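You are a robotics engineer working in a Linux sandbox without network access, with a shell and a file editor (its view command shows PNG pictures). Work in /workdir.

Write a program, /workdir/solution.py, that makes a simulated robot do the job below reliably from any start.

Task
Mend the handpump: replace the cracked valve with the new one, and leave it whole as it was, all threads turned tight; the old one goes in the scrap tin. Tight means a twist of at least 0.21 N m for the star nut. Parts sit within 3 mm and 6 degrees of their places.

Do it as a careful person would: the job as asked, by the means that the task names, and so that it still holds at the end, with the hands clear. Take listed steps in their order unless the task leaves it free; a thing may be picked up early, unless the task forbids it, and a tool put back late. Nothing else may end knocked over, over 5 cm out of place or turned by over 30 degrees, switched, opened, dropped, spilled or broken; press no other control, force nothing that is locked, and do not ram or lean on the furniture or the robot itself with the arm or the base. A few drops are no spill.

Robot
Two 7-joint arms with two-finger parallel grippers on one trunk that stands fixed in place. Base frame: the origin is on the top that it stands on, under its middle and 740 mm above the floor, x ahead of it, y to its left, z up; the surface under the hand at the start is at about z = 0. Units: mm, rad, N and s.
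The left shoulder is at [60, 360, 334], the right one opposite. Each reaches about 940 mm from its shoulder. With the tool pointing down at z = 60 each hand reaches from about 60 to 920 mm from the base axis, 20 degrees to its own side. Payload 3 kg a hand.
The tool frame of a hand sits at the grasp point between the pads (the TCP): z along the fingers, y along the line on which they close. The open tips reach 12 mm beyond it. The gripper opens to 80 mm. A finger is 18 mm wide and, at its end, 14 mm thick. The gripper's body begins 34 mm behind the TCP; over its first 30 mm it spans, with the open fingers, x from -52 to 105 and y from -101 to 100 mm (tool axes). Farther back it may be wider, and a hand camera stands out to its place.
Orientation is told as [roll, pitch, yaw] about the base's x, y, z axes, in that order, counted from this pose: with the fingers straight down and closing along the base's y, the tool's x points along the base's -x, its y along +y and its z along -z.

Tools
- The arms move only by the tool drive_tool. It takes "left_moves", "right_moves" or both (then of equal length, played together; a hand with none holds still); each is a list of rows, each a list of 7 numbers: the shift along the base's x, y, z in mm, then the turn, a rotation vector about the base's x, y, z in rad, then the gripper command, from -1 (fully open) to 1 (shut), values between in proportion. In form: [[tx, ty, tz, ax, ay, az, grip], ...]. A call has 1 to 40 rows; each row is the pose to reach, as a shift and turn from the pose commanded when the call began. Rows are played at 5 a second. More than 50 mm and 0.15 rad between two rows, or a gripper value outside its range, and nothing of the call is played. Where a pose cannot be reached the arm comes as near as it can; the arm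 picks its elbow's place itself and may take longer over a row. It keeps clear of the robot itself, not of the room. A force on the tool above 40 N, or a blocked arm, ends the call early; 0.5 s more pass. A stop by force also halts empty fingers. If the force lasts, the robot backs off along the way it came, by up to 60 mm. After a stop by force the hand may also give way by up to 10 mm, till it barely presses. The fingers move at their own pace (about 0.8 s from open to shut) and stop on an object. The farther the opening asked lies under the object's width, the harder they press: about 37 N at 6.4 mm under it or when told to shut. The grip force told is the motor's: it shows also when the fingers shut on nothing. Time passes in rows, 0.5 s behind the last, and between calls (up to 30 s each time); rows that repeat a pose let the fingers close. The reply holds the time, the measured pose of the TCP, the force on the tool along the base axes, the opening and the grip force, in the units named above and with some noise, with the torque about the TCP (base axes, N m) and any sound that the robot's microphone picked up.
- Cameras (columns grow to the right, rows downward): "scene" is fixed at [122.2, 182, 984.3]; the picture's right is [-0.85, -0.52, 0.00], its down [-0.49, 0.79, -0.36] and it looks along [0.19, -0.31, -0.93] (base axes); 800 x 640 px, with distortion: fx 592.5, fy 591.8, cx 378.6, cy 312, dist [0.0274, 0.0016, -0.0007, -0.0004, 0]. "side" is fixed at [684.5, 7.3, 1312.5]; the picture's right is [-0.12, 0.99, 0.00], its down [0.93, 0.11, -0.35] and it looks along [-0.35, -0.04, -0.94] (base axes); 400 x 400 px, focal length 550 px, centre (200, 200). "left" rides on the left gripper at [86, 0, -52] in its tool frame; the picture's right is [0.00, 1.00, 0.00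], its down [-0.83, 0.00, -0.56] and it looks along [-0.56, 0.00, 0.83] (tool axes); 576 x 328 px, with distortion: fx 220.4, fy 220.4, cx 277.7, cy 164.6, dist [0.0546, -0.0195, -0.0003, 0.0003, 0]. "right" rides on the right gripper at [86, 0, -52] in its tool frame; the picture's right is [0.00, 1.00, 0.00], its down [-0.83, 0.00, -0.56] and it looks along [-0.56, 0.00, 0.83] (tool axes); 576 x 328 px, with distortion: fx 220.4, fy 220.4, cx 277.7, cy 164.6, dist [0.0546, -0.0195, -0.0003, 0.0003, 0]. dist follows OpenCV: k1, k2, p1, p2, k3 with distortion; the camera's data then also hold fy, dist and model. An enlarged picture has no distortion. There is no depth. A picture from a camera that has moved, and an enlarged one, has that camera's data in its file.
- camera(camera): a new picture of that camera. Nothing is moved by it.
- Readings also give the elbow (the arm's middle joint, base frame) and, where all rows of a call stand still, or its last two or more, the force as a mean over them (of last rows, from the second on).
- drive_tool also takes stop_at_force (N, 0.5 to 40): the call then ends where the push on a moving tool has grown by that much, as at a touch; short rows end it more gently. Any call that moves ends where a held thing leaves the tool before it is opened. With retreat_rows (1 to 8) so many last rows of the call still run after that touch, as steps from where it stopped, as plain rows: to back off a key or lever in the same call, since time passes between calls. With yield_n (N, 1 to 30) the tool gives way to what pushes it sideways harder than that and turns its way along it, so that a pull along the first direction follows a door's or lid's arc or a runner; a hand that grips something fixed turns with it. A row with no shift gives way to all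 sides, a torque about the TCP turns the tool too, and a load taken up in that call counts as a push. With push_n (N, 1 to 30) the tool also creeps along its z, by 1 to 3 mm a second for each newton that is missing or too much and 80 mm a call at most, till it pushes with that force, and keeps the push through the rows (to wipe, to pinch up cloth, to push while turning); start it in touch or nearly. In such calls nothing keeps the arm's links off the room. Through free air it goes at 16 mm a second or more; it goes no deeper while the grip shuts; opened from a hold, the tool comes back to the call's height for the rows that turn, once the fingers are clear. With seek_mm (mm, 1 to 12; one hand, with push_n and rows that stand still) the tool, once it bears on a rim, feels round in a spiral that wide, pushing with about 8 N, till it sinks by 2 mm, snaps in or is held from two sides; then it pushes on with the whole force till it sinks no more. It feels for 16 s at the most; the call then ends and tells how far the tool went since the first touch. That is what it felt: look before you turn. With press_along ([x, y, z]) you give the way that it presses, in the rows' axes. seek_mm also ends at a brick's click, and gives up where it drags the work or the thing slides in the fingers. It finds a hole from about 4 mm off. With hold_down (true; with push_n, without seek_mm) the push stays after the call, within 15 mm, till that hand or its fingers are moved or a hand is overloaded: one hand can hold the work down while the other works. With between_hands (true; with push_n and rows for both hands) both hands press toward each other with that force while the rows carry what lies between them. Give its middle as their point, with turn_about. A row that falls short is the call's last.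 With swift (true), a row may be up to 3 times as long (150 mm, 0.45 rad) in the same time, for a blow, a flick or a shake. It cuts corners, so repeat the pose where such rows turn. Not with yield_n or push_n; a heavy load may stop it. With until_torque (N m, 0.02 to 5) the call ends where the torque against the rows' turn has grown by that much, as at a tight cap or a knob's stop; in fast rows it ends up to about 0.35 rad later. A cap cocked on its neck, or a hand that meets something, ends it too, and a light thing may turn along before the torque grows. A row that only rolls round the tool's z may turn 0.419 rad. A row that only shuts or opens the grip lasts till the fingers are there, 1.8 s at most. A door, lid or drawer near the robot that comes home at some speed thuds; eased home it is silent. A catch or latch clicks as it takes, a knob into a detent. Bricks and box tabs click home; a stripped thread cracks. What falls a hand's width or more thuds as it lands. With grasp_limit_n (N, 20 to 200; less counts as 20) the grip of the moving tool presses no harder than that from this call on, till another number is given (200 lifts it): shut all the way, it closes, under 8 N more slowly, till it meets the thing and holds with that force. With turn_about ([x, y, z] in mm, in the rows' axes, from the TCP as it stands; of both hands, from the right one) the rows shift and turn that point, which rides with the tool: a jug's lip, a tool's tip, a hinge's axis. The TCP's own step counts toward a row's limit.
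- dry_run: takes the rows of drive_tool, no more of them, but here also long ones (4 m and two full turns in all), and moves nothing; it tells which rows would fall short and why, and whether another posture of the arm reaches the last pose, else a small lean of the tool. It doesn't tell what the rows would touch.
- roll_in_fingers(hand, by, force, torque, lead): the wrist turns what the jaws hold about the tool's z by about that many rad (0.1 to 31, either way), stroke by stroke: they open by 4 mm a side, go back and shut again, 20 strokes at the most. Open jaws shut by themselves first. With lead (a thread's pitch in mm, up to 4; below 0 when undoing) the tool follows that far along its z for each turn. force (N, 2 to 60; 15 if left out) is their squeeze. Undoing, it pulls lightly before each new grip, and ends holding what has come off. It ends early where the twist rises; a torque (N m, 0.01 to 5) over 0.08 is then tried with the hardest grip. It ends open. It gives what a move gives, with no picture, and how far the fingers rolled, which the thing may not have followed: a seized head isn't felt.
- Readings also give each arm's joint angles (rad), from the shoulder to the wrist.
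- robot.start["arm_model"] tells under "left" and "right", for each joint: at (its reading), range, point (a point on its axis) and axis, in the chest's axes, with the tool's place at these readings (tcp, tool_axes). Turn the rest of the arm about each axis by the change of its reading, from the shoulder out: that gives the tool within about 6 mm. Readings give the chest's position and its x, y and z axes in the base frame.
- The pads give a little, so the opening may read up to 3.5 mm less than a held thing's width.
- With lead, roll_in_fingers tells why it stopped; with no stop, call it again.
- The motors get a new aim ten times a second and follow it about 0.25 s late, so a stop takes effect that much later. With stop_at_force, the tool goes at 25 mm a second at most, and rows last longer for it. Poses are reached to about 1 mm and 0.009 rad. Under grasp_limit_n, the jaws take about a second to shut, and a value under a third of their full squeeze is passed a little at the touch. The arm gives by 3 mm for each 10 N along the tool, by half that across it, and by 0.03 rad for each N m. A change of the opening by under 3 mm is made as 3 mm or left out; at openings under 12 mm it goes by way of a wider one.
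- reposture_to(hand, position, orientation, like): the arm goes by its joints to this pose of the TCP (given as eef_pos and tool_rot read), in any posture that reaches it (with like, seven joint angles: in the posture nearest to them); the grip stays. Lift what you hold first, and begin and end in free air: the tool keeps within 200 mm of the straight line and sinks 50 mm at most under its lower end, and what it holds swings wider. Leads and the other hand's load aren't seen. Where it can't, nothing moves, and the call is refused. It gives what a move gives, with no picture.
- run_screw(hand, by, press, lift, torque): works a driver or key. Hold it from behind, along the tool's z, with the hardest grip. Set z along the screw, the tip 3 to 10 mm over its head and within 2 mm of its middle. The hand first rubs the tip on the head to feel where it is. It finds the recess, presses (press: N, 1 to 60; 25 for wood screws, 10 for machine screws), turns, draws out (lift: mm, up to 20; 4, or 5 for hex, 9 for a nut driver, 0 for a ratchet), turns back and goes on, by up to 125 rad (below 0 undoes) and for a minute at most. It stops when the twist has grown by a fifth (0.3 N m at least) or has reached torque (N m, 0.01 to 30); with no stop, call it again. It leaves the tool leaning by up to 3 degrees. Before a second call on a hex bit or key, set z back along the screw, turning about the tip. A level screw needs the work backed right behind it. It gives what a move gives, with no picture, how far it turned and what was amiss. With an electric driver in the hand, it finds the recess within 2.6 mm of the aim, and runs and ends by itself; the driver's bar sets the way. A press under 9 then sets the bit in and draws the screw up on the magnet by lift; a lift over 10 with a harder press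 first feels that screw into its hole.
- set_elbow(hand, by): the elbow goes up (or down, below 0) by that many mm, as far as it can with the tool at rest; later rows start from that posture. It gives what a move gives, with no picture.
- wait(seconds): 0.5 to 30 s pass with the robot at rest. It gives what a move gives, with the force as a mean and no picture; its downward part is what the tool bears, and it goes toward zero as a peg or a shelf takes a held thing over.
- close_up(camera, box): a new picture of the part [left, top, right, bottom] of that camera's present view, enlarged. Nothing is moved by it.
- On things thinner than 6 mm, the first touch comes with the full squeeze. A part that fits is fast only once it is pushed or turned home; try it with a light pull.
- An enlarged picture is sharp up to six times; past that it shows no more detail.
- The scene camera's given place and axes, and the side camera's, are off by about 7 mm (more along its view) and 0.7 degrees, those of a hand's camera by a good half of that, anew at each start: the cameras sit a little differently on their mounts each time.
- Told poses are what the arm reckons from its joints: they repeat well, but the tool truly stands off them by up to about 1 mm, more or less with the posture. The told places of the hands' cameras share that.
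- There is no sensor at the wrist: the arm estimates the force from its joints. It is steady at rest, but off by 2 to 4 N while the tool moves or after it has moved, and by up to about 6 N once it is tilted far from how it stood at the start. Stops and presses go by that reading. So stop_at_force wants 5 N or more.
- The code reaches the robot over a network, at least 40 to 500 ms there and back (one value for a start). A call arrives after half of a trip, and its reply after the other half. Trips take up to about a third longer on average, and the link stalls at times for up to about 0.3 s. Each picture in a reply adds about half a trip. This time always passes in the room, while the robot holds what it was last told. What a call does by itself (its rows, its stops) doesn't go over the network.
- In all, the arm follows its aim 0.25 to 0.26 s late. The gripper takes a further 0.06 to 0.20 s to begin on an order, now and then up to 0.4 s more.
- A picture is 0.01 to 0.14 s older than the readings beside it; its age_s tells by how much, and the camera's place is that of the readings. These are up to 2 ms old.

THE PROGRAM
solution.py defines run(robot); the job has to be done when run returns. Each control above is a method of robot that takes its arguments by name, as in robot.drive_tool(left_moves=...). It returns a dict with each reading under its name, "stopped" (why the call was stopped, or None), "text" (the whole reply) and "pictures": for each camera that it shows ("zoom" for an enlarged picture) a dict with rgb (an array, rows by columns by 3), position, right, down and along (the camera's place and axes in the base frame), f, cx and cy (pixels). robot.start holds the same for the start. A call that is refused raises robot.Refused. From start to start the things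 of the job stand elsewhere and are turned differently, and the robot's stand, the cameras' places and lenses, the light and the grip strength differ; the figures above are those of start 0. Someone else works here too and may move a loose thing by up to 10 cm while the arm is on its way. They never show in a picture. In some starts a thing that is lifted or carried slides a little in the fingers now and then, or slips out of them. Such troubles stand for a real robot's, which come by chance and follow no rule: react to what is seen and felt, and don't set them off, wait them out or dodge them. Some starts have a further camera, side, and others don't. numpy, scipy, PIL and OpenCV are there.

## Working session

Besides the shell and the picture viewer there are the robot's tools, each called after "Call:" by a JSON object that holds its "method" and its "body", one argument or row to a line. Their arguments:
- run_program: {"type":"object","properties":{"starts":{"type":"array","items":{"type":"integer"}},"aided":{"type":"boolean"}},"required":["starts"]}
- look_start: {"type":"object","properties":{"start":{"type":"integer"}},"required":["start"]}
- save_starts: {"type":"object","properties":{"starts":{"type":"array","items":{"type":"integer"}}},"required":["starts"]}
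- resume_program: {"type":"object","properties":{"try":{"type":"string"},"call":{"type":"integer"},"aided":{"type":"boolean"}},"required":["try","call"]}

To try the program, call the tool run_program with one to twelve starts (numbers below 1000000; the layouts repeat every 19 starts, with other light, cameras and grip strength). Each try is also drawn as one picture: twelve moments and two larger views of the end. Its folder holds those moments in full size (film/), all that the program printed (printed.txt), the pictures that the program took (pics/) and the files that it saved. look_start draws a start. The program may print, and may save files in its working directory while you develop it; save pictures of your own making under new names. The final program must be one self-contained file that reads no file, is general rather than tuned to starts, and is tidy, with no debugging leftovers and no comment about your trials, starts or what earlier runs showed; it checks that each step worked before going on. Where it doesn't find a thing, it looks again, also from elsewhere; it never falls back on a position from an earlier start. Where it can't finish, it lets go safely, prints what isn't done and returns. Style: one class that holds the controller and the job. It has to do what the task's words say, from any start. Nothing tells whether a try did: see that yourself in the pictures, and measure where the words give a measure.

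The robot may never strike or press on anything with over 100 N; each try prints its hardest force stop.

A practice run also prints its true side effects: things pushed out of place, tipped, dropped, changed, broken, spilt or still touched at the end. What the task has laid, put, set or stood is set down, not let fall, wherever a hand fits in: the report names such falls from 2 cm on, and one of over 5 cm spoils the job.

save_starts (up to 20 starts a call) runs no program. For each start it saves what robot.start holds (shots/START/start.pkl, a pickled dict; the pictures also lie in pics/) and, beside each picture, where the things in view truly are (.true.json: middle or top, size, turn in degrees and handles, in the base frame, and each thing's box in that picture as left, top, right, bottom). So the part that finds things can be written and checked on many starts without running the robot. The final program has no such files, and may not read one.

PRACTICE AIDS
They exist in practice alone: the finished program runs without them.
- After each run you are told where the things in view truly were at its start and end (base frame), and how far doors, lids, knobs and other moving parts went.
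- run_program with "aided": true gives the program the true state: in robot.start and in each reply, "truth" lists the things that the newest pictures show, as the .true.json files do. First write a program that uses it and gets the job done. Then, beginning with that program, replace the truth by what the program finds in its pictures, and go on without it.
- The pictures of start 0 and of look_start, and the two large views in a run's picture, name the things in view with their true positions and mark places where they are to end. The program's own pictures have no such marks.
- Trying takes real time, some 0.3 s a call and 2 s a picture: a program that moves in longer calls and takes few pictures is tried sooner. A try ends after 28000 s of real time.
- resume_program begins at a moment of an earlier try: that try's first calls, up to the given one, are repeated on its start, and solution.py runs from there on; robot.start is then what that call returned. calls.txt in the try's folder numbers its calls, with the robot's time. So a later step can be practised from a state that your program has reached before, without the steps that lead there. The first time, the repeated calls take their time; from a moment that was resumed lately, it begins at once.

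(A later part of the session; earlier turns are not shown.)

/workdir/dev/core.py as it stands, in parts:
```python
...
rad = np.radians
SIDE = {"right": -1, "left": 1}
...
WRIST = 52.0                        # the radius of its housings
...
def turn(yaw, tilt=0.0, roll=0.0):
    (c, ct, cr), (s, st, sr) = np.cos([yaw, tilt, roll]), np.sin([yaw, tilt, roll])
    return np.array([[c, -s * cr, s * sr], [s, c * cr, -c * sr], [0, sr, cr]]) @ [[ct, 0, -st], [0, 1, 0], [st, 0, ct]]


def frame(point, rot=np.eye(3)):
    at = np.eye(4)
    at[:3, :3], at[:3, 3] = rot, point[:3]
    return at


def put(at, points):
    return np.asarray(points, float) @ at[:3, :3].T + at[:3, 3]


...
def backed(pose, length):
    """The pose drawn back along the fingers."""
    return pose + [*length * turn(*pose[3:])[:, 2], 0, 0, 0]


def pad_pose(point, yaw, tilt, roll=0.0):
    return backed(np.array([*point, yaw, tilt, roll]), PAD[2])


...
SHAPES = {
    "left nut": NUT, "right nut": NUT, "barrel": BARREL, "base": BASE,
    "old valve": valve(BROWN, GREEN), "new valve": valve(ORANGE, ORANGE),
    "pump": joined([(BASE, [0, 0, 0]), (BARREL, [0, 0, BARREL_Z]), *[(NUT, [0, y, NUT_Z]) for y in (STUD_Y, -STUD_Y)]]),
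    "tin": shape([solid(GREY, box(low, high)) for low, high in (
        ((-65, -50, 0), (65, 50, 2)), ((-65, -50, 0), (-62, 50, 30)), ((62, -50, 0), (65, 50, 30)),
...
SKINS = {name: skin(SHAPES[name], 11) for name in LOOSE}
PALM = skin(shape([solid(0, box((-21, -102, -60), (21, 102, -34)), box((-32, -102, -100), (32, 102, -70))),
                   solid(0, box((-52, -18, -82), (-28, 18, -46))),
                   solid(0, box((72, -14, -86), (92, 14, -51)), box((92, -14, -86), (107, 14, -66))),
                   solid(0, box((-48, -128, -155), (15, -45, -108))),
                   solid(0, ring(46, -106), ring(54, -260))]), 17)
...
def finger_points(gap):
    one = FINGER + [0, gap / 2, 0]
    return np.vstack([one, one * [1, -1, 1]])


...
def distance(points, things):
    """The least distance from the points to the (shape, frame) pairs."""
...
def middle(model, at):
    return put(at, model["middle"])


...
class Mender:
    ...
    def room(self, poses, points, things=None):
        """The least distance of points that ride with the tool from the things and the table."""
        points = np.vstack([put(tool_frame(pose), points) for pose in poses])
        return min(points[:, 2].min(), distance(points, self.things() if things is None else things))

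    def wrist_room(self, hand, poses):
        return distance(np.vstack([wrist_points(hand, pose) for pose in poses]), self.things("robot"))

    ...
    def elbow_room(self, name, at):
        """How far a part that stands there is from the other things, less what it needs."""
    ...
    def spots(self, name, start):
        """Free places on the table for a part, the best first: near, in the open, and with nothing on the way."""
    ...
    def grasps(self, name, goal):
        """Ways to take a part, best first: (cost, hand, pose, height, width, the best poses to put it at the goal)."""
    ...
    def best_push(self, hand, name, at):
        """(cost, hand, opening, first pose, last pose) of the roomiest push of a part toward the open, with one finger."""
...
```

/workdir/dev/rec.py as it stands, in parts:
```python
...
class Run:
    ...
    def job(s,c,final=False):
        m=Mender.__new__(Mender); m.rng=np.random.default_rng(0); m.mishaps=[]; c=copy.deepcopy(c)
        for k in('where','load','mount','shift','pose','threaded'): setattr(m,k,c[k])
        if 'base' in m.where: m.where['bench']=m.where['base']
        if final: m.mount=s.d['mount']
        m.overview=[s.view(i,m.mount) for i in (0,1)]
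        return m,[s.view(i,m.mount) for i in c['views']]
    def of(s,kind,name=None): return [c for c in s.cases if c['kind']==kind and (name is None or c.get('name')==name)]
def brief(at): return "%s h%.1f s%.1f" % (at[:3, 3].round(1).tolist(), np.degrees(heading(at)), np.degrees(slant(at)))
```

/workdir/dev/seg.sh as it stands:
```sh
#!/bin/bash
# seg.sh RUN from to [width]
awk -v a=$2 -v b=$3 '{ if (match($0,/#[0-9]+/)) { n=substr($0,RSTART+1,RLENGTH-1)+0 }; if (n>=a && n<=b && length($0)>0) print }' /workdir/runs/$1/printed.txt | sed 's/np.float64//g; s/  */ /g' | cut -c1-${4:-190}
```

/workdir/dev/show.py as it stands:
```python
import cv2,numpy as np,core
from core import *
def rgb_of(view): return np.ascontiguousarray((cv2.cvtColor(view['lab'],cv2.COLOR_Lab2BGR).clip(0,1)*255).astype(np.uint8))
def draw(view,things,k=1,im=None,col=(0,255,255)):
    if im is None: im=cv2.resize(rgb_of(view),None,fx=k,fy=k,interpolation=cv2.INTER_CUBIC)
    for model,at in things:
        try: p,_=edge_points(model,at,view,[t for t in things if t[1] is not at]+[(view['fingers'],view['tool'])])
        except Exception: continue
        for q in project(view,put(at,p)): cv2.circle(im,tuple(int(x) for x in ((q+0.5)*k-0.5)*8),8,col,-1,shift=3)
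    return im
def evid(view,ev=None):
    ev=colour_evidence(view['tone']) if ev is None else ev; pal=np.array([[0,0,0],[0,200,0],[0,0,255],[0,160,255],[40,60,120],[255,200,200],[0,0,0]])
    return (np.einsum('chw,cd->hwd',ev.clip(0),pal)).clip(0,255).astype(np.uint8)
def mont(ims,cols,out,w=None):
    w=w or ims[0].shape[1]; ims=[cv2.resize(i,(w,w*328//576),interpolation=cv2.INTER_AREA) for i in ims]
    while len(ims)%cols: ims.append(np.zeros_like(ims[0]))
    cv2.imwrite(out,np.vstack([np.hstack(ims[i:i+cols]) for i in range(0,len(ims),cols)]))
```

```bash
cd /workdir/dev; cat t32.py; cat t6.py; cat rec.py; for r in 2003 2004 2007; do echo == $r; grep -v "^ *\[" ../runs/032_start$r/printed.txt | grep -i -E "trouble|done|stopped|inject|drop" | head -30; done
```

```text
# confirm of a flat nut, told the opposite attitude: does it put it right?
from rec import *
import sys,glob,os,collections
tally=collections.Counter()
for d in sorted(sum((glob.glob(f'/workdir/runs/{p}*') for p in sys.argv[1:]),[])):
    r=Run(os.path.basename(d)); out=[]; n=collections.Counter()
    for c in r.of('confirm'):
        name=c['name']
        if 'nut' not in name or not c['out'][0] or len(c['views'])<2: continue
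        m,views=r.job(c); at=c['out'][1]; ctr=middle(NUT,at)
        T=[t for t in views[-1]['truth'] if t['name']=='star nut' and np.linalg.norm(ctr-t['centre'])<8]
        if not T or T[0].get('tilt',0) not in (0,180) or ctr[2]>14: continue
        tilt=T[0].get('tilt',0); n[tilt]+=1
        if n[tilt]>3: continue
        for told in (0,180):
            rot=turn(0,rad(told)); m.where[name]=frame([*ctr[:2],16*(told>0)],rot)
            res=[]
            for vs in (views[:1],views):
                ok=m.confirm(name,vs); res.append(int(round(np.degrees(slant(m.where[name]))/10)*10) if ok else None)
            good=res[-1] is None or abs(res[-1]-tilt)<20
            tally[tilt,told,good]+=1
            if not good: out.append('#%d true %d told %d -> %s'%(c['call'],tilt,told,res))
    print(r.name,'; '.join(out),flush=True)
print(sorted(tally.items()))
# planning with stand-in perception
import sys,time,json,pickle,numpy as np
from core import *
from fake import Fake
np.set_printoptions(suppress=True,linewidth=170)
class F(Fake):
    def drive_tool(s,**kw):
        out=super().drive_tool(**kw)
        for h in SIDE:
            if h+'_moves' in kw:
                g=40*(1-kw[h+'_moves'][-1][6]); s.st[h+'_finger_gap']=max(g,s.width) if g<s.width else g
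                if kw.get('stop_at_force')==8:
                    s.st[h+'_eef_pos'][2]+=12; return dict(s.st,stopped='touch')
        return dict(s.st,stopped=None)
class P(Mender):
    verbose=True
    def survey(s):
        tr={t['name']:t for t in s.robot.tr}
        for f in ('left','right','side'):
            try: tr.update({t['name']:t for t in json.load(open(f'/workdir/shots/{s.robot.k}/pics/000_{f}.true.json'))['things']})
            except FileNotFoundError: pass
        b=tr['pump barrel']['centre']; s.note_pump(frame([b[0]+20,b[1],0]))
        s.where['tin']=frame([*tr['pump scrap']['top'][:2],0],turn(rad(tr['pump scrap']['yaw'])))
        s.where['new valve']=frame([*tr['new valve']['centre'][:2],0])
        l=tr['leaflet']; s.where['leaflet']=frame([*l['centre'][:2],0],turn(rad(l['yaw']+90)))@frame([-96.5,0,0])
        for h in SIDE: s.pose[h]=high_pose(h,*LOOKOUTS[0]); s.aim[h]=tool_frame(s.pose[h]); s.robot.st[h+'_eef_pos']=s.pose[h][:3].tolist(); s.robot.st[h+'_tool_rot']=[0,0,s.pose[h][3]]
        s.now=dict(s.robot.st)
    def is_bare(s,p): return np.abs(p[:,1]).max()<540 and distance(p+[0,0,1],s.things())>10
    def unwind(s,h): pass
    def view(s,*a): return None
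    def close_views(s,*a): return []
    def confirm(s,*a): return True
    def check_load(s,*a): pass
    def sight_nut(s,h): s.grip(h,60); s.travel(h,s.nut_pose(h,45,np.mean(s.swing(h))))
    def leave_nut(s,h): s.grip(h,46); s.move(h,s.nut_pose(h,40,np.mean(s.swing(h)))); s.where[h+' nut']=s.home(h+' nut')
    def undo(s,h): s.robot.width=30; s.fast=False; super().undo(h)
    def catch_thread(s,h): s.fast=True; super().catch_thread(h)
    def is_fast(s,h): return s.fast
    def twist(s,h): return float(s.gap(h)<35)
    def pick(s,name,goal): s.robot.width=SHAPES[name]['grips'][0][1]-1; super().pick(name,goal)
    def grasps(s,name,goal):
        t=time.time(); first=True
        for o in super().grasps(name,goal):
            if first and (time.time()-t>5 or name=='new valve'): print('\n  grasps',name,goal,'%.1fs'%(time.time()-t),round(o[0],1),o[1][0],o[2][:3].round(),np.degrees(o[2][3:]).round(),o[3])
            first=False
            yield o
        if first: print('NO GRASP',name,goal)
    def route(s,hand,goal,then=()):
        t=time.time(); out=super().route(hand,goal,then)
        if (hand in s.load and then and 'valve' not in s.load[hand][0] and abs(goal[0]-s.where['base'][0,3])+abs(goal[1]-s.where['base'][1,3])>80) or out is None: print(hand[0],(s.load.get(hand) or ['-'])[0][:5],*goal[:3].round().astype(int),'|',*np.degrees(goal[3:]).round().astype(int),'z',out and max(int(p[2]) for p in out),len(out or []),end='; ')
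        return out
if __name__=='__main__':
  for n in sys.argv[1:]:
    r=F(int(n)); r.k=n; r.width=0; t=time.time(); print('=====',n); 
    import builtins,core; core.print=lambda *a:None if a[0].startswith('Done') else builtins.print(*a)
    P(r).mend(); print('cpu %.0f robot %.0f'%(time.time()-t,r.st['time']))
import pickle,numpy as np,copy,importlib
import core
from core import *
from show import *
np.set_printoptions(suppress=True,linewidth=170)
class Run:
    def __init__(s,name):
        s.d=pickle.load(open(f'/workdir/runs/{name}/rec.pkl','rb')); s.cases=s.d['cases']; s.pics=s.d['pics']; s.name=name
    def view(s,i,mount=None):
        p=s.pics[i]; v=read_picture(p['pic']); h=p['hand']
        return dict(v,hand=h,tool=p['tool'],eye=p['tool']@(mount or s.d['mount'])[h],tone=v['tone']-s.d['table'][h],fingers=fingers(p['gap']),truth=p['truth'],gap=p['gap'],id=i,load=p.get('load'))
    def job(s,c,final=False):
        m=Mender.__new__(Mender); m.rng=np.random.default_rng(0); m.mishaps=[]; c=copy.deepcopy(c)
        for k in('where','load','mount','shift','pose','threaded'): setattr(m,k,c[k])
        if 'base' in m.where: m.where['bench']=m.where['base']
        if final: m.mount=s.d['mount']
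        m.overview=[s.view(i,m.mount) for i in (0,1)]
        return m,[s.view(i,m.mount) for i in c['views']]
    def of(s,kind,name=None): return [c for c in s.cases if c['kind']==kind and (name is None or c.get('name')==name)]
def brief(at): return "%s h%.1f s%.1f" % (at[:3, 3].round(1).tolist(), np.degrees(heading(at)), np.degrees(slant(at)))
== 2003
Done: finding the things. (18 calls)
fast fast fast fast fast fast fast fast fast fast fast fast fast FREE Done: undoing the right nut. (66 calls)
#85 t206 DROP right nut right [333. -14. 106.] to [ 511. -182.   41.]
Trouble: dropped.
Trouble: no hand could take the right nut where it lay.
Trouble: no hand could take the right nut where it lay.
Trouble: no hand could take the right nut where it lay.
Trouble: no hand could take the right nut where it lay.
Trouble: no hand could take the right nut where it lay.
Trouble: no hand could take the right nut where it lay.
Trouble: no hand could take the right nut where it lay.
Trouble: no hand could take the right nut where it lay.
Trouble: no hand could take the right nut where it lay.
Trouble: no hand could take the right nut where it lay.
Trouble: no hand could take the right nut where it lay.
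Trouble: no hand could take the right nut where it lay.
Trouble: no hand could take the right nut where it lay.
Trouble: no hand could take the right nut where it lay.
Trouble: no hand could take the right nut where it lay.
Trouble: no hand could take the right nut where it lay.
Trouble: no hand could take the right nut where it lay.
Stopped: laying the right nut aside: the right nut could not be put in its place
== 2004
Done: finding the things. (18 calls)
fast fast fast fast fast fast fast fast fast fast fast fast fast FREE Done: undoing the right nut. (66 calls)
#85 t200 DROP right nut right [ 372. -139.   99.] to [ 490. -262.   41.]
Trouble: dropped.
Trouble: no hand could take the right nut where it lay.
   #129 t320 left stop: stopped in row 12 (left hand): touch; the  | F [-0.8, -3.1, 3.2] | []
Trouble: the left hand was stopped on its way.
   #139 t367 left stop: stopped in row 13 (left hand): touch; the  | F [1.8, -2.0, 1.0] | []
Trouble: the left hand was stopped on its way.
Trouble: no hand could take the right nut where it lay.
Trouble: no hand could take the right nut where it lay.
Trouble: no hand could take the right nut where it lay.
Trouble: no hand could take the right nut where it lay.
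Trouble: no hand could take the right nut where it lay.
Trouble: no hand could take the right nut where it lay.
Trouble: no hand could take the right nut where it lay.
Trouble: no hand could take the right nut where it lay.
Trouble: no hand could take the right nut where it lay.
Trouble: no hand could take the right nut where it lay.
Trouble: no hand could take the right nut where it lay.
Trouble: no hand could take the right nut where it lay.
Trouble: no hand could take the right nut where it lay.
Trouble: no hand could take the right nut where it lay.
Trouble: no hand could take the right nut where it lay.
Stopped: laying the right nut aside: the right nut could not be put in its place
== 2007
Done: finding the things. (18 calls)
fast fast fast fast fast fast fast fast fast fast fast fast fast FREE Done: undoing the right nut. (66 calls)
#85 t224 DROP right nut right [379. -42. 111.] to [ 411. -242.   41.]
Trouble: dropped.
   #131 t316 right stop: stopped in row 8 (right hand): touch; the  | F [1.0, -0.3, -0.5] | []
Done: laying the right nut aside. (52 calls)
fast fast fast fast fast fast fast fast fast fast fast fast fast FREE Done: undoing the left nut. (66 calls)
#206 t530 DROP flip left nut left [350. 330. 115.]
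Trouble: dropped.
   #245 t630 left stop: stopped in row 5 (left hand): touch; the c | F [1.8, 1.7, 1.3] | []
   #267 t686 left stop: stopped in row 6 (left hand): touch; the c | F [0.3, 2.6, 0.8] | []
Done: laying the left nut aside. (70 calls)
   #290 t734 right stop: stopped in row 9 (right hand): touch; the  | F [-0.6, -0.5, -5.5] | []
Done: lifting off the barrel. (23 calls)
#308 t764 DROP old valve left [292.  50. 101.] to [ 246. -157.   84.]
Trouble: dropped.
   #335 t819 left stop: stopped in row 8 (left hand): touch; the c | F [1.4, -0.7, 0.3] | []
Done: putting the cracked valve in the tin. (45 calls)
#353 t854 DROP flip new valve left [350. 400. 115.]
Trouble: dropped.
#382 t908 DROP new valve right [376. 168. 180.] to [379.  49. 115.]
Trouble: dropped.
Trouble: the new valve has swung in the fingers.
   #413 t967 right stop: stopped in row 9 (right hand): touch; the  | F [-0.1, 0.3, 1.1] | []
Done: seating the new valve. (78 calls)
   #438 t1015 right stop: stopped in row 8 (right hand): touch; the  | F [-1.0, -0.3, -5.6] | []
Done: putting the barrel back. (25 calls)
#454 t1040 DROP right nut right [384. -72. 108.] to [380. -24. 114.]
Trouble: dropped.
   #481 t1104 right stop: stopped in row 7 (right hand): touch; the  | F [0.7, 1.3, 0.4] | []
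```

```bash
cd /workdir/dev; cat > t33.py <<'E'
from rec import *
import sys,time
for n in sys.argv[1:]:
    r=Run('032_start'+n)
    c=[c for c in r.of('exact') if 'nut' in c['name']][-1]
    m,_=r.job(c); name=c['name']; m.where[name]=c['out'][0]
    print(n,name,brief(m.where[name]),'in base',brief(np.linalg.inv(m.where['base'])@m.where[name]), 'base',brief(m.where['base']))
    for off in (0,1):
        if off:
            m.where['barrel']=m.spots('barrel',m.where['base'][:3,3])[0][1]
            for o in ('left nut','right nut'):
                if o!=name and o in m.threaded: del m.where[o]
        t=time.time()
        g=list(itertools.islice(m.grasps(name,'aside'),3))
        print(' off',off,'grasps',[(round(o[0],1),o[1],o[2][:3].round().tolist(),np.degrees(o[2][3:]).round().tolist()) for o in g],'%.0fs'%(time.time()-t))
        for h in SIDE:
            p=m.best_push(h,name,m.where[name]); print('   push',h,round(p[0],1),round(p[2]),p[3][:3].round(),np.degrees(p[3][3:]).round(),(p[4]-p[3])[:2].round())
E
OMP_NUM_THREADS=1 python t33.py 2003 2004 2007
```

```text
2003 right nut [319.4, 14.1, 0.0] h1.9 s0.0 in base [-8.6, -86.7, 0.0] h1.8 s0.0 base [327.9, 100.8, 0.0] h0.0 s0.0
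 off 0 grasps [] 1s
   push right 79.1 4 [356.  17.  13.] [104.  18.  -0.] [-54. -10.]
   push left 85.8 78 [309.   3.  14.] [-75. -15.  -0.] [-53. -15.]
 off 1 grasps [(np.float64(14.0), 'left', [319.0, 12.0, 17.0], [-103.0, -25.0, 0.0]), (np.float64(14.1), 'left', [319.0, 12.0, 17.0], [-88.0, -25.0, 0.0])] 1s
   push right 74.7 4 [283.  20.  14.] [201.  -6.  -8.] [ 52. -19.]
   push left 67.6 9 [277.  25.  13.] [-96. -17.  -0.] [ 52. -19.]
2004 right nut [400.4, -80.7, 0.0] h-20.1 s0.0 in base [22.7, -81.9, 0.0] h-20.2 s0.0 base [377.6, 1.2, 0.0] h0.1 s0.0
 off 0 grasps [] 1s
   push right 91.7 46 [ 341. -101.   13.] [104.  16.   0.] [54. 12.]
   push left 115.6 7 [377. -78.  13.] [-117.  -33.   -0.] [ 50. -24.]
 off 1 grasps [] 1s
   push right 83.6 4 [433. -74.  13.] [-36. -12.   2.] [-49. -25.]
   push left 86.3 69 [404. -91.  19.] [-30.   1.  -9.] [-25. -49.]
2007 left nut [341.6, 110.9, 16.9] h19.0 s91.6 in base [-36.6, 61.1, 16.9] h19.0 s91.6 base [378.2, 49.8, 0.0] h-0.0 s0.0
 off 0 grasps [] 1s
   push right 8.5 51 [351. 125.  30.] [159. -37.  -3.] [-6. 55.]
   push left 14.3 8 [336.  85.  28.] [-21.  39.   0.] [-8. 54.]
 off 1 grasps [] 1s
   push right -1.4 64 [326.  58.  28.] [160. -39.   0.] [-12.  54.]
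   push left 1.1 78 [320.  48.  28.] [-192.   -3.   -1.] [-0. 55.]
```

```bash
cd /workdir/dev; ./seg.sh 032_start2007 481 640 230 | head -120
```

```text
 #481 t1104 right stop: stopped in row 7 (right hand): touch; the | F [0.7, 1.3, 0.4] | []
#481 t1104 touch_down high -0.1 [0.7, 1.3, 0.4]
#486 t1112 exact right nut 2 [409.5, -251.0, 15.8] h-165.6 s178.7 share 0.93 err [0.6, -0.1, -0.2] true yaw 15.0 tilt 180
#486 t1112 confirm right nut True [409.5, -251.0, 16.0] h180.0 s180.0 [0.26, 0.65, 0.92, 0.74, 0.72, 0.92, 0.92, 0.73, 0.73, 0.93, 0.91, 0.92, 0.93, 0.73, 0.93] err [0.5, -0.0, 0.0] true yaw 15.0 tilt 180
 cpu 116.0
#488 t1112 travel right [ 432. -289. 119.] [120. 22. 0.] via [[379.0, -187.0, 103.0]]
#491 t1148 confirm right nut True [409.2, -250.7, 15.6] h178.4 s179.1 [0.89, 0.89, 0.89] err [0.2, 0.5, -0.4] true yaw 15.0 tilt 180
#493 t1150 confirm right nut True [409.5, -250.5, 16.0] h180.0 s180.0 [0.84, 0.83, 0.98, 0.54, 0.8] err [0.5, 0.5, 0.0] true yaw 15.0 tilt 180
#497 t1158 load right nut [409.4, -250.2, 60.5] h-179.8 s179.7 moved [-0.1 0.1 0.1] [0.94, 0.96, 0.95, 0.84] err [0.4, 0.8, 0.5] true yaw 15.0 tilt 180
#498 t1158 travel right [ 406. -252. 45.] [120. -54. 0.] via [[411.0, -252.0, 62.0]]
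#500 t1164 load right nut [406.5, -253.0, 42.0] h-157.3 s103.0 moved [-0. -0.1 -0.5] [0.9, 0.9, 0.9, 0.92] err [0.4, 0.2, -0.8] true yaw 27.0 tilt 103
 #503 t1170 right stop: stopped in row 7 (right hand): touch; the | F [0.4, 0.5, 0.3] | []
#503 t1170 touch_down high -0.9 [0.4, 0.5, 0.3]
#508 t1178 confirm right nut True [404.7, -251.3, 16.0] h-148.7 s89.0 [0.96, 0.96, 0.96] err [0.8, -0.2, 0.2] true yaw 30.0 tilt 90
 cpu 55.7
#510 t1178 travel right [ 433. -300. 123.] [120. 22. -0.] via [[367.0, -186.0, 76.0]]
#513 t1214 confirm right nut True [404.7, -251.6, 16.9] h-151.9 s90.9 [0.91, 0.92, 0.91] err [0.6, -0.6, 0.7] true yaw 30.0 tilt 90
#515 t1216 confirm right nut True [404.5, -251.1, 16.2] h-151.1 s90.5 [0.85, 0.85, 0.88] err [0.4, -0.1, 0.2] true yaw 30.0 tilt 90
#519 t1223 load right nut [403.6, -251.3, 59.3] h-147.5 s87.3 moved [-0.1 -0.2 -0.6] [0.73, 0.74, 0.8, 0.76] err [0.7, -0.2, 0.6] true yaw 30.0 tilt 90
#520 t1223 travel right [ 409. -259. 43.] [120. -37. 0.] via [[411.0, -263.0, 65.0]]
#522 t1228 load right nut [407.9, -256.9, 27.8] h-115.1 s27.5 moved [ 0. -0.1 0.4] [0.83, 0.81, 0.83, 0.81] err [0.8, -0.1, -0.1] true yaw 43.0 tilt 30
 #525 t1234 right stop: stopped in row 7 (right hand): touch; the | F [0.8, 1.2, 0.3] | []
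#525 t1234 touch_down high 0.3 [0.8, 1.2, 0.3]
#530 t1242 exact right nut 2 [406.4, -248.4, 0.0] h-108.0 s0.0 share 0.76 err [0.4, -0.4, 0.0] true yaw 43.0 tilt 0
#530 t1242 confirm right nut True [406.5, -248.4, 0.0] h0.0 s0.0 [0.22, 0.73, 0.74, 0.76, 0.76, 0.76, 0.74, 0.75, 0.75, 0.76, 0.76, 0.75, 0.72, 0.7, 0.7] err [0.5, -0.4, 0.0] true yaw 43.0 tilt 0
 cpu 4.9
#531 t1242 travel right [ 431. -291. 117.] [120. 25. 0.] via [[381.0, -208.0, 94.0]]
#534 t1252 confirm right nut True [406.1, -247.9, 0.0] h0.0 s0.0 [0.9, 0.9, 0.9] err [0.1, 0.1, 0.0] true yaw 43.0 tilt 0
#536 t1254 confirm right nut True [406.1, -247.7, 0.0] h0.0 s0.0 [0.9, 0.9, 0.9, 0.9, 0.37] err [0.1, 0.3, 0.0] true yaw 43.0 tilt 0
#540 t1262 load right nut [407.0, -247.6, 44.7] h0.3 s0.1 moved [-0.2 0. 0.6] [0.91, 0.91, 0.84, 0.79] err [0.1, 0.4, 0.7] true yaw 43.0 tilt 0
#541 t1262 travel right [380. -24. 114.] [136. 25. 0.] via [[408.0, -250.0, 61.0]]
#543 t1267 load right nut [376.6, -21.8, 98.1] h16.0 s0.1 moved [-0.3 0.3 -0.1] [0.94, 0.94, 0.93, 0.8] err [-0.4, 0.2, 0.1] true yaw 59.0 tilt 0
 #546 t1272 right stop: stopped in row 4 (right hand): touch; the | F [-2.0, 1.7, -0.1] | []
#546 t1272 touch_down high 0.4 [-2.0, 1.7, -0.1]
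fast Done: starting the right nut. (106 calls)
-0.10 -0.02 | -0.03 -0.08 | -0.26 -0.29 | -0.15 -0.14 | -0.07 -0.07 | -0.10 -0.06 | 0.02 0.02 | -0.03 -0.01 | 0.03 -0.05 | -0.23 -0.13 | 0.07 -0.13 | 0.26 -0.05 | 0.07 -0.19 | 0.46 -0.14 | Done: tightening the right nut. (62 calls
#612 t1472 travel right [ 440. -500. 345.] [60. 0. 0.] via [[380.0, -24.0, 121.0]]
#614 t1478 travel left [441. 373. 117.] [-105. 25. 0.] via [[440.0, 500.0, 344.0]]
#617 t1482 confirm left nut True [428.2, 326.9, 0.0] h0.0 s0.0 [0.89, 0.89, 0.89] err [0.2, -0.1, 0.0] true yaw 40.0 tilt 0
#619 t1484 confirm left nut True [428.2, 326.6, 0.0] h0.0 s0.0 [0.86, 0.86, 0.9, 0.86, 0.45] err [0.2, -0.4, 0.0] true yaw 40.0 tilt 0
#623 t1492 load left nut [428.0, 326.7, 44.0] h-0.1 s3.2 moved [-0.1 0.3 0.5] [0.84, 0.83, 0.93, 0.94] err [-0.1, -1.7, 0.0] true yaw 40.0 tilt 0
#624 t1492 DROP left nut left [393. 186. 107.] to [378. 125. 114.]
Trouble: dropped.
#632 t1508 rough left nut ['[332.9, 113.7, 11.0] h-175.5 s56.3', '[347.4, 143.1, 63.8] h68.0 s139.4']
#634 t1508 exact left nut 1 [341.5, 111.1, 17.0] h43.2 s91.6 share 0.94 err [0.2, 1.0, 1.8] true yaw -173.0 tilt 91
#636 t1508 exact left nut 1 [349.3, 134.5, 48.2] h158.3 s140.9 share 0.57 err [6.5, 20.6, 27.0] true yaw -173.0 tilt 91
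#637 t1508 travel right [ 380. -300. 345.] [90. 0. 0.] via [[440.0, -500.0, 345.0]]
#639 t1519 travel left [380. 300. 345.] [-90. 0. 0.] via [[379.0, 182.0, 219.0]]
```

```bash
cd /workdir/dev; cat > t34.py <<'E'
from rec import *
import sys,time
def parts(self,hand,name,at,x):
    points, things = put(at, SKINS[name][::2]), self.things(name)
    centre, top = middle(SHAPES[name], at) * [1, 1, 0], points[:, 2].max()
    way, side, height, finger, *angles = x
    local = (points[points[:, 2] > height - 6] - centre) @ turn(way)
    point = centre + turn(way) @ [local[:, 0].min() - 17, side * local[:, 1].max(), height]
    first = pad_pose(point + finger * turn(*angles)[:, 1], *angles)
    gap,last= max(4, 2 * abs(finger) - 14), first + [*55 * turn(way)[:, 0], 0, 0, 0]
    way=turn(way)[:,0]
    poses = [*np.linspace(last, first, 4), *(backed(pose, length) for pose in (first, last) for length in (20, 45, 70))]
    tips = finger_points(gap)
    return dict(palm=self.room(poses, PALM, things), tips=self.room(poses, tips, things) + 2, part=self.room(poses[3:5], tips, [(SHAPES[name], at)]) + 3,
       wrist=self.wrist_room(hand, [first, last]) - WRIST + 6, passage=distance(np.vstack([points + length * way for length in (12, 20, 28, 35)]), things),
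       strain=self.strain(hand,first), elbow=self.elbow_room(name, frame(70 * way) @ at))
for n in sys.argv[1:]:
    r=Run('032_start'+n)
    c=[c for c in r.of('exact') if 'nut' in c['name']][-1]
    m,_=r.job(c); name=c['name']; at=m.where[name]=c['out'][0]
    print(n,{k:brief(v) for k,v in m.where.items()})
    for way in (0,np.pi):
      for side in (0,0.5):
        for finger in (-40,40,0):
          for tilt in (25,33):
            x=[way,side*(-1 if way==0 else 1),12,finger,rad(90),rad(tilt),0]
            print(round(way),side,finger,tilt,{k:round(float(v),1) for k,v in parts(m,'right',name,at,x).items()})
E
OMP_NUM_THREADS=1 python t34.py 2003 2004
```

```text
2003 {'robot': '[0.0, 0.0, 0.0] h0.0 s0.0', 'leaflet': '[488.6, 154.9, -0.0] h-4.4 s0.0', 'base': '[327.9, 100.8, 0.0] h0.0 s0.0', 'bench': '[327.9, 100.8, 0.0] h0.0 s0.0', 'barrel': '[327.9, 100.8, 54.0] h0.0 s0.0', 'left nut': '[327.9, 172.8, 64.0] h0.0 s0.0', 'tin': '[301.8, -83.7, 0.0] h-74.7 s0.0', 'new valve': '[248.1, 264.5, 0.0] h45.1 s0.0', 'right nut': '[319.4, 14.1, 0.0] h1.9 s0.0'}
0 0 -40 25 {'palm': -0.3, 'tips': 3.3, 'part': 3.2, 'wrist': 14.0, 'passage': 5.9, 'strain': 2.1, 'elbow': -43.7}
0 0 -40 33 {'palm': -0.9, 'tips': 2.0, 'part': 3.3, 'wrist': 14.0, 'passage': 5.9, 'strain': 3.1, 'elbow': -43.7}
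0 0 40 25 {'palm': -1.2, 'tips': 3.3, 'part': 4.5, 'wrist': 14.0, 'passage': 5.9, 'strain': 3.8, 'elbow': -43.7}
0 0 40 33 {'palm': -1.3, 'tips': 3.6, 'part': 4.6, 'wrist': 14.0, 'passage': 5.9, 'strain': 5.3, 'elbow': -43.7}
0 0 0 25 {'palm': -1.4, 'tips': 3.3, 'part': -0.9, 'wrist': 14.0, 'passage': 5.9, 'strain': 2.9, 'elbow': -43.7}
0 0 0 33 {'palm': -0.7, 'tips': 3.2, 'part': -0.0, 'wrist': 14.0, 'passage': 5.9, 'strain': 4.2, 'elbow': -43.7}
0 0.5 -40 25 {'palm': 0.0, 'tips': 2.9, 'part': 3.0, 'wrist': 14.0, 'passage': 5.9, 'strain': 2.1, 'elbow': -43.7}
0 0.5 -40 33 {'palm': -1.5, 'tips': 0.9, 'part': 3.0, 'wrist': 14.0, 'passage': 5.9, 'strain': 3.1, 'elbow': -43.7}
0 0.5 40 25 {'palm': 0.2, 'tips': 4.3, 'part': 4.2, 'wrist': 14.0, 'passage': 5.9, 'strain': 3.9, 'elbow': -43.7}
0 0.5 40 33 {'palm': -1.1, 'tips': 3.1, 'part': 4.6, 'wrist': 14.0, 'passage': 5.9, 'strain': 5.3, 'elbow': -43.7}
0 0.5 0 25 {'palm': -0.5, 'tips': 3.0, 'part': -1.9, 'wrist': 14.0, 'passage': 5.9, 'strain': 2.9, 'elbow': -43.7}
0 0.5 0 33 {'palm': -0.4, 'tips': 0.7, 'part': -1.5, 'wrist': 14.0, 'passage': 5.9, 'strain': 4.2, 'elbow': -43.7}
3 0 -40 25 {'palm': -1.4, 'tips': 3.3, 'part': 4.5, 'wrist': 14.0, 'passage': 12.5, 'strain': 1.9, 'elbow': -33.0}
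3 0 -40 33 {'palm': -1.4, 'tips': 3.6, 'part': 4.6, 'wrist': 14.0, 'passage': 12.5, 'strain': 2.7, 'elbow': -33.0}
3 0 40 25 {'palm': -0.5, 'tips': 3.3, 'part': 3.3, 'wrist': 14.0, 'passage': 12.5, 'strain': 2.8, 'elbow': -33.0}
3 0 40 33 {'palm': -1.0, 'tips': 3.5, 'part': 3.4, 'wrist': 14.0, 'passage': 12.5, 'strain': 4.1, 'elbow': -33.0}
3 0 0 25 {'palm': -1.4, 'tips': 3.3, 'part': -0.9, 'wrist': 14.0, 'passage': 12.5, 'strain': 2.1, 'elbow': -33.0}
3 0 0 33 {'palm': -0.7, 'tips': 2.3, 'part': -0.1, 'wrist': 14.0, 'passage': 12.5, 'strain': 3.0, 'elbow': -33.0}
3 0.5 -40 25 {'palm': -0.3, 'tips': 3.8, 'part': 4.2, 'wrist': 14.0, 'passage': 12.5, 'strain': 1.9, 'elbow': -33.0}
3 0.5 -40 33 {'palm': -0.7, 'tips': 2.2, 'part': 4.6, 'wrist': 14.0, 'passage': 12.5, 'strain': 2.7, 'elbow': -33.0}
3 0.5 40 25 {'palm': 0.2, 'tips': 3.3, 'part': 2.9, 'wrist': 14.0, 'passage': 12.5, 'strain': 2.8, 'elbow': -33.0}
3 0.5 40 33 {'palm': -1.5, 'tips': 1.0, 'part': 3.0, 'wrist': 14.0, 'passage': 12.5, 'strain': 4.1, 'elbow': -33.0}
3 0.5 0 25 {'palm': -1.2, 'tips': 2.9, 'part': -1.9, 'wrist': 14.0, 'passage': 12.5, 'strain': 2.1, 'elbow': -33.0}
3 0.5 0 33 {'palm': -1.4, 'tips': 1.3, 'part': -1.5, 'wrist': 14.0, 'passage': 12.5, 'strain': 3.0, 'elbow': -33.0}
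2004 {'robot': '[0.0, 0.0, 0.0] h0.0 s0.0', 'leaflet': '[500.6, 20.2, -0.0] h-5.9 s0.0', 'base': '[377.6, 1.2, 0.0] h0.1 s0.0', 'bench': '[377.6, 1.2, 0.0] h0.1 s0.0', 'barrel': '[377.6, 1.2, 54.0] h0.1 s0.0', 'left nut': '[377.5, 73.2, 64.0] h0.1 s0.0', 'tin': '[315.4, -182.0, 0.0] h81.1 s0.0', 'new valve': '[338.3, 232.6, -0.0] h-152.7 s0.0', 'right nut': '[400.4, -80.7, 0.0] h-20.1 s0.0'}
0 0 -40 25 {'palm': -47.5, 'tips': -16.3, 'part': 4.5, 'wrist': 13.2, 'passage': 7.8, 'strain': 1.3, 'elbow': -34.5}
0 0 -40 33 {'palm': -45.2, 'tips': -17.7, 'part': 4.6, 'wrist': 14.0, 'passage': 7.8, 'strain': 1.8, 'elbow': -34.5}
0 0 40 25 {'palm': -0.6, 'tips': 1.4, 'part': 5.2, 'wrist': 13.1, 'passage': 7.8, 'strain': 3.3, 'elbow': -34.5}
0 0 40 33 {'palm': -1.5, 'tips': 3.6, 'part': 4.6, 'wrist': 14.0, 'passage': 7.8, 'strain': 4.1, 'elbow': -34.5}
0 0 0 25 {'palm': -17.2, 'tips': 0.2, 'part': -0.9, 'wrist': 13.2, 'passage': 7.8, 'strain': 2.1, 'elbow': -34.5}
0 0 0 33 {'palm': -19.7, 'tips': 3.6, 'part': 0.1, 'wrist': 14.0, 'passage': 7.8, 'strain': 2.9, 'elbow': -34.5}
0 0.5 -40 25 {'palm': -47.2, 'tips': -16.6, 'part': 4.3, 'wrist': 13.3, 'passage': 7.8, 'strain': 1.3, 'elbow': -34.5}
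0 0.5 -40 33 {'palm': -44.5, 'tips': -18.1, 'part': 4.3, 'wrist': 14.0, 'passage': 7.8, 'strain': 1.8, 'elbow': -34.5}
0 0.5 40 25 {'palm': -1.1, 'tips': 3.3, 'part': 5.1, 'wrist': 14.0, 'passage': 7.8, 'strain': 3.3, 'elbow': -34.5}
0 0.5 40 33 {'palm': -1.3, 'tips': 3.6, 'part': 4.6, 'wrist': 14.0, 'passage': 7.8, 'strain': 4.2, 'elbow': -34.5}
0 0.5 0 25 {'palm': -17.5, 'tips': 3.3, 'part': -1.5, 'wrist': 13.4, 'passage': 7.8, 'strain': 2.1, 'elbow': -34.5}
0 0.5 0 33 {'palm': -20.0, 'tips': 3.6, 'part': -1.4, 'wrist': 14.0, 'passage': 7.8, 'strain': 2.9, 'elbow': -34.5}
3 0 -40 25 {'palm': -40.5, 'tips': -9.2, 'part': 5.1, 'wrist': 13.2, 'passage': 7.7, 'strain': 1.2, 'elbow': -55.5}
3 0 -40 33 {'palm': -42.1, 'tips': -10.7, 'part': 4.6, 'wrist': 14.0, 'passage': 7.7, 'strain': 1.7, 'elbow': -55.5}
3 0 40 25 {'palm': -0.6, 'tips': 0.3, 'part': 4.4, 'wrist': 14.0, 'passage': 7.7, 'strain': 1.9, 'elbow': -55.5}
3 0 40 33 {'palm': -1.2, 'tips': 3.6, 'part': 4.6, 'wrist': 14.0, 'passage': 7.7, 'strain': 2.6, 'elbow': -55.5}
3 0 0 25 {'palm': -10.1, 'tips': 1.6, 'part': -0.9, 'wrist': 13.2, 'passage': 7.7, 'strain': 1.3, 'elbow': -55.5}
3 0 0 33 {'palm': -12.7, 'tips': 3.6, 'part': 0.1, 'wrist': 14.0, 'passage': 7.7, 'strain': 1.8, 'elbow': -55.5}
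3 0.5 -40 25 {'palm': -40.8, 'tips': -9.5, 'part': 5.1, 'wrist': 13.3, 'passage': 7.7, 'strain': 1.2, 'elbow': -55.5}
3 0.5 -40 33 {'palm': -41.6, 'tips': -11.0, 'part': 4.6, 'wrist': 14.0, 'passage': 7.7, 'strain': 1.6, 'elbow': -55.5}
3 0.5 40 25 {'palm': -1.4, 'tips': 3.3, 'part': 4.3, 'wrist': 14.0, 'passage': 7.7, 'strain': 1.9, 'elbow': -55.5}
3 0.5 40 33 {'palm': -1.4, 'tips': 3.6, 'part': 4.3, 'wrist': 14.0, 'passage': 7.7, 'strain': 2.6, 'elbow': -55.5}
3 0.5 0 25 {'palm': -10.5, 'tips': 3.3, 'part': -1.5, 'wrist': 13.4, 'passage': 7.7, 'strain': 1.3, 'elbow': -55.5}
3 0.5 0 33 {'palm': -13.0, 'tips': 3.6, 'part': -1.4, 'wrist': 14.0, 'passage': 7.7, 'strain': 1.8, 'elbow': -55.5}
```

```bash
cd /workdir/dev; for f in t22.py t24.py t25.py; do echo "## $f"; cat $f; done; ./seg.sh 032_start2007 640 720 200 | head -70
```

```text
## t22.py
# synthetic fallen small parts, planning only
from t6 import *
import core,builtins
class Q(P):
    def grasps(s,name,goal): return Mender.grasps(s,name,goal)
    def route(s,hand,goal,then=()): return Mender.route(s,hand,goal,then)
    def dry_run(s,hand,poses):
        bad=any(s.strain(hand,p)-2*abs(p[4])-3*abs(p[5])>6 for p in poses[-2:]); return 'no clear posture' if bad else IN_REACH
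    def let_go(s,hand):
        name=s.load[hand][0]; p=s.pose[hand]; super().let_go(hand); at=s.where[name]
        s.log.append('put %d %d t%d s%d'%(*p[:2],np.degrees(p[4]),np.degrees(slant(at))))
        t=np.degrees(slant(at)); rests=(0,90,180) if 'nut' in name else (0,141); lim=(57,112) if 'nut' in name else (80,)
        to=rests[int(np.searchsorted(lim,t))]
        if at[2,3]<40 and t>0.5:
            ax=np.cross([0,0,1],at[:3,2]); ax/=np.linalg.norm(ax); at=nudge(at,np.array([0,0,0,*ax*rad(to-t)]),at[:3,3]); at[2,3]-=lowest(SHAPES[name],at); s.where[name]=s.levelled(name,at)
    def touch_down(s,hand,pose): s.move(hand,pose); return 0
    def grip(s,hand,gap):
        if gap==0 and s.w: s.robot.width=s.w-1
        return super().grip(hand,gap)
    def can_go_on(s,*a): return True
    def grasps(s,name,goal):
        for o in Mender.grasps(s,name,goal): s.w=o[4]; yield o
    def check_load(s,hand,*a):
        if a: p=s.pose[hand]; s.log.append('%s h%d y%d t%d r%d'%(hand[0],put(np.linalg.inv(s.load[hand][1]),PAD)[2].round(),*np.degrees(p[3:])))
    def push_out(s,name):
        s.pushed=None; t=time.time(); super().push_out(name); s.log.append('push %.0fs'%(time.time()-t))
    def move(s,hand,*poses,**kw):
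        if len(poses)==2 and s.opening[hand]==4:
            d=(poses[1]-poses[0])[:3]*35/54; s.pushed=frame(d)@s.last; s.log.append('%s y%d t%d by %d %d'%(hand[0],*np.degrees(poses[0][3:5]),*d[:2]))
        return super().move(hand,*poses,**kw)
    def pick(s,name,goal): s.last=s.where[name]; return super().pick(name,goal)
    def find(s,*names):
        if getattr(s,'pushed',None) is None: raise KeyError('stuck')
        s.where[names[0]],s.pushed=s.pushed,None
rng=np.random.default_rng(int(sys.argv[1]))
for k in range(int(sys.argv[2])):
    n=rng.integers(19); r=F(int(n)); r.k=n; r.width=0; q=Q(r); q.log=[]; q.w=0; q.survey()
    core.print=lambda *a:q.log.append(a[0][9:16])
    name=('right nut','new valve','old valve')[k%3]; M=SHAPES[name]
    for h in SIDE:
        nm=h+' nut'; q.threaded.remove(nm); st=q.where.pop(nm)[:3,3]; q.where[nm]=q.spots(nm,st)[0][1]
    if 'valve' in name: q.where['barrel']=q.spots('barrel',q.where['base'][:3,3])[0][1]
    q.where.pop(name,0)
    while True:
        t=rng.choice([0,90,180] if 'nut' in name else [0,141,180]); rot=turn(rng.uniform(0,6.3),rad(t))
        b=q.where['base'][:3,3]; d=rng.uniform(0,6.3); at=frame(b+rng.uniform(60,float(sys.argv[3]))*np.array([np.cos(d),np.sin(d),0]),rot); at[2,3]-=lowest(M,at)
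        if 0.5<distance(put(at,SKINS[name]),q.things()) and abs(np.cos(d))<0.75: break
    q.where[name]=at; t0=time.time()
    try: q.bring(name,'tin' if name=='old valve' else 'pump'); res='OK'
    except (KeyError,RuntimeError) as e: res='FAIL'
    print(res,'L%d'%n,name,'s%d'%t,(at[:2,3]-b[:2]).round(),'%.0fs'%(time.time()-t0),'; '.join(q.log[:11]),flush=True)
## t24.py
from rec import *
import glob,sys
for d in sorted(sum((glob.glob(f'/workdir/runs/{p}*') for p in sys.argv[1:]),[])):
    r=Run(d.split('/')[-1]); out=[]
    for nm in('leaflet','scrap tin','clay pot','twine spool'):
        last=None
        for p in r.pics:
            for t in p['truth']:
                if t['name']==nm:
                    c=np.array(t['centre'])
                    if last is not None and np.abs(c-last).max()>1.5: out.append((nm[:5],p['call'],(c-last).astype(int).tolist()))
                    last=c
    est=r.cases[-1]['where'].get('leaflet'); t=[t for p in r.pics for t in p['truth'] if t['name']=='leaflet']
    e=(put(est,[96.5,0,133])-t[0]['centre'])[:2].round(),round(np.degrees(heading(est))-90-t[0]['yaw']) if est is not None and t else None
    print(r.name[-4:],e,out[:5])
## t25.py
from rec import *
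import time,sys
for run in sys.argv[1:]:
    run,k=run.split(':'); r=Run(run); c=[c for c in r.of('exact') if 'nut' in c['name'] and c['out'][1]>0.7 and len(c['views'])>1 and c['call']<=int(k)][-1]; name=c['name']; m,views=r.job(c); at=m.where[name]=c['out'][0]
    print(run,(at[:3,3]-m.where['base'][:3,3]).round(),round(np.degrees(slant(at))),'leaflet',(m.where['leaflet'][:2,3]-m.where['base'][:2,3]).round())
    for h in ('right','left'):
        t=time.time(); c,h,g,a,b=m.best_push(h,name,at); print('  ',round(c,1),h,round(g),(a[:3]-at[:3,3]*[1,1,0]).round(),np.degrees(a[3:]).round(),(b-a)[:2].round(),round(m.room([a,b],PALM,m.things(name)),1),round(time.time()-t),flush=True)
#642 t1522 rough left nut ['[333.3, 112.2, 11.0] h-136.5 s58.0', '[340.1, 146.1, 60.2] h-143.1 s69.1']
 cpu 3.5
#644 t1522 exact left nut 2 [341.6, 110.9, 16.9] h19.0 s91.6 share 0.94 err [0.3, 0.8, 1.6] true yaw -173.0 tilt 91
#644 t1522 PUSH left nut [341.6, 110.9, 16.9] h19.0 s91.6
 cpu 93.4
#645 t1522 travel left [440. 500. 345.] [-60. 0. 0.] via [[380.0, 300.0, 346.0]]
#647 t1560 travel right [313. 153. 87.] [152. -41. -3.] via [[380.0, -300.0, 345.0], [270.0, 77.0, 215.0]]
Trouble: the right hand was stopped on its way.
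#657 t1587 PUSH left nut [341.6, 110.9, 16.9] h19.0 s91.6
 cpu 98.0
 dry: right hand would fall short: row 3 (row 3: the arm would mee ... ot's body; short by 53.0 mm and 0.0 rad; another posture of the arm reaches the last pose)
 dry: right hand would fall short: row 4 (row 4: the arm would mee ... ot's body; short by 53.0 mm and 0.0 rad; another posture of the arm reaches the last pose)
 dry: right hand would fall short: row 4 (row 4: the arm would mee ... ot's body; short by 53.0 mm and 0.0 rad; another posture of the arm reaches the last pose)
 dry: right hand would fall short: row 4 (row 4: the arm would mee ... ot's body; short by 53.0 mm and 0.0 rad; another posture of the arm reaches the last pose)
 dry: right hand would fall short: row 4 (row 4: the arm would mee ... ot's body; short by 51.0 mm and 0.0 rad; another posture of the arm reaches the last pose)
 dry: right hand would fall short: row 4 (row 4: the arm would mee ... ot's body; short by 51.0 mm and 0.0 rad; another posture of the arm reaches the last pose)
 dry: right hand would fall short: row 4 (row 4: the arm would mee ... ot's body; short by 47.0 mm and 0.0 rad; another posture of the arm reaches the last pose)
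 dry: right hand would fall short: row 5 (row 5: the arm would mee ... ot's body; short by 47.0 mm and 0.0 rad; another posture of the arm reaches the last pose)
 dry: right hand would fall short: row 2, 4 (row 2: the arm would ... her arm; short by 28.0 mm and 0.087 rad; another posture of the arm reaches the last pose)
 dry: right hand would fall short: row 2, 4 (row 2: the arm would ... her arm; short by 42.0 mm and 0.175 rad; another posture of the arm reaches the last pose)
 dry: right hand would fall short: row 2 (row 2: the arm would mee ... er arm; short by 375.0 mm and 0.681 rad; another posture of the arm reaches the last pose)
 dry: right hand would fall short: row 2, 3 (row 2: the arm would ... ther arm; short by 130.0 mm and 0.0 rad; another posture of the arm reaches the last pose)
 dry: right hand would fall short: row 2, 3 (row 2: the arm would ... er arm; short by 278.0 mm and 0.332 rad; another posture of the arm reaches the last pose)
 dry: right hand would fall short: row 2, 3 (row 2: the arm would ... ther arm; short by 237.0 mm and 0.0 rad; another posture of the arm reaches the last pose)
 dry: right hand would fall short: row 2, 3 (row 2: the arm would ... ther arm; short by 237.0 mm and 0.0 rad; another posture of the arm reaches the last pose)
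 dry: right hand would fall short: row 2, 3, 4 (row 2: the arm wou ... ther arm; short by 237.0 mm and 0.0 rad; another posture of the arm reaches the last pose)
 dry: right hand would fall short: row 2, 3, 4 (row 2: the arm wou ... ther arm; short by 237.0 mm and 0.0 rad; another posture of the arm reaches the last pose)
 dry: right hand would fall short: row 2, 3, 4 (row 2: the arm wou ... ther arm; short by 237.0 mm and 0.0 rad; another posture of the arm reaches the last pose)
 dry: right hand would fall short: row 2, 3, 4 (row 2: the arm wou ... ther arm; short by 237.0 mm and 0.0 rad; another posture of the arm reaches the last pose)
 dry: right hand would fall short: row 2, 3, 4 (row 2: the arm wou ... ther arm; short by 237.0 mm and 0.0 rad; another posture of the arm reaches the last pose)
 dry: right hand would fall short: row 2 (row 2: the arm would mee ... er arm; short by 366.0 mm and 0.873 rad; another posture of the arm reaches the last pose)
 dry: right hand would fall short: row 2, 3 (row 2: the arm would ... ther arm; short by 130.0 mm and 0.0 rad; another posture of the arm reaches the last pose)
 dry: right hand would fall short: row 2, 3 (row 2: the arm would ... er arm; short by 275.0 mm and 0.436 rad; another posture of the arm reaches the last pose)
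 dry: right hand would fall short: row 2, 3 (row 2: the arm would ... ther arm; short by 237.0 mm and 0.0 rad; another posture of the arm reaches the last pose)
 dry: right hand would fall short: row 2, 3 (row 2: the arm would ... ther arm; short by 237.0 mm and 0.0 rad; another posture of the arm reaches the last pose)
 dry: right hand would fall short: row 2, 3, 4 (row 2: the arm wou ... ther arm; short by 237.0 mm and 0.0 rad; another posture of the arm reaches the last pose)
 dry: right hand would fall short: row 2, 3, 4 (row 2: the arm wou ... ther arm; short by 237.0 mm and 0.0 rad; another posture of the arm reaches the last pose)
 dry: right hand would fall short: row 2, 3, 4 (row 2: the arm wou ... ther arm; short by 237.0 mm and 0.0 rad; another posture of the arm reaches the last pose)
 dry: right hand would fall short: row 2, 3, 4 (row 2: the arm wou ... ther arm; short by 237.0 mm and 0.0 rad; another posture of the arm reaches the last pose)
 dry: right hand would fall short: row 2, 3, 4 (row 2: the arm wou ... ther arm; short by 237.0 mm and 0.0 rad; another posture of the arm reaches the last pose)
#688 t1587 travel right [ 500. -400. 345.] [45. 0. 0.] via [[306.0, 214.0, 108.0], [270.0, -93.0, 225.0]]
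Trouble: the right hand was stopped on its way.
#692 t1632 PUSH left nut [341.6, 110.9, 16.9] h19.0 s91.6
 cpu 89.3
#693 t1632 travel right [306. 131. 83.] [160. -39. -2.] via [[306.0, 214.0, 108.0]]
Trouble: the right hand was stopped on its way.
#697 t1666 PUSH left nut [341.6, 110.9, 16.9] h19.0 s91.6
 cpu 90.5
#698 t1666 travel right [305. 140. 83.] [160. -45. -10.] via [[306.0, 214.0, 108.0]]
Trouble: the right hand was stopped on its way.
#702 t1702 PUSH left nut [341.6, 110.9, 16.9] h19.0 s91.6
 cpu 92.5
#703 t1702 travel right [326. 153. 83.] [143. -39. -1.] via [[306.0, 214.0, 108.0]]
Trouble: the right hand was stopped on its way.
#707 t1736 PUSH left nut [341.6, 110.9, 16.9] h19.0 s91.6
 cpu 94.7
#708 t1736 travel right [278. 98. 74.] [166. -50. 3.] via [[306.0, 214.0, 108.0]]
Trouble: the right hand was stopped on its way.
#712 t1773 PUSH left nut [341.6, 110.9, 16.9] h19.0 s91.6
 cpu 88.0
#713 t1773 travel right [284. 119. 83.] [151. -44. 14.] via [[306.0, 214.0, 108.0]]
Trouble: the right hand was stopped on its way.
#717 t1810 PUSH left nut [341.6, 110.9, 16.9] h19.0 s91.6
 cpu 83.6
#718 t1810 travel right [291. 128. 71.] [171. -51. 1.] via [[306.0, 214.0, 108.0]]
Trouble: the right hand was stopped on its way.
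```

```bash
cd /workdir/runs/032_start2007; ls; sed -n '645,658p;686,700p' calls.txt | cut -c1-420
```

```text
calls.txt
film
film.png
pics
printed.txt
rec.pkl
solution.py
645 1557.6 s dry_run
646 1560.0 s drive_tool
647 1560.4 s dry_run
648 1564.8 s drive_tool
649 1566.7 s drive_tool
650 1570.7 s drive_tool
651 1574.0 s drive_tool
652 1577.8 s drive_tool
653 1578.8 s drive_tool
654 1582.2 s drive_tool
655 1583.4 s drive_tool
656 1586.0 s drive_tool
657 1587.1 s drive_tool
658 1617.4 s dry_run
686 1626.6 s dry_run
687 1626.9 s dry_run
688 1627.3 s dry_run
689 1628.5 s drive_tool
690 1629.5 s drive_tool
691 1630.5 s drive_tool
692 1631.7 s drive_tool
693 1662.1 s dry_run
694 1663.3 s drive_tool
695 1664.3 s drive_tool
696 1665.3 s drive_tool
697 1666.5 s drive_tool
698 1696.8 s dry_run
699 1698.0 s drive_tool
700 1699.1 s drive_tool
```

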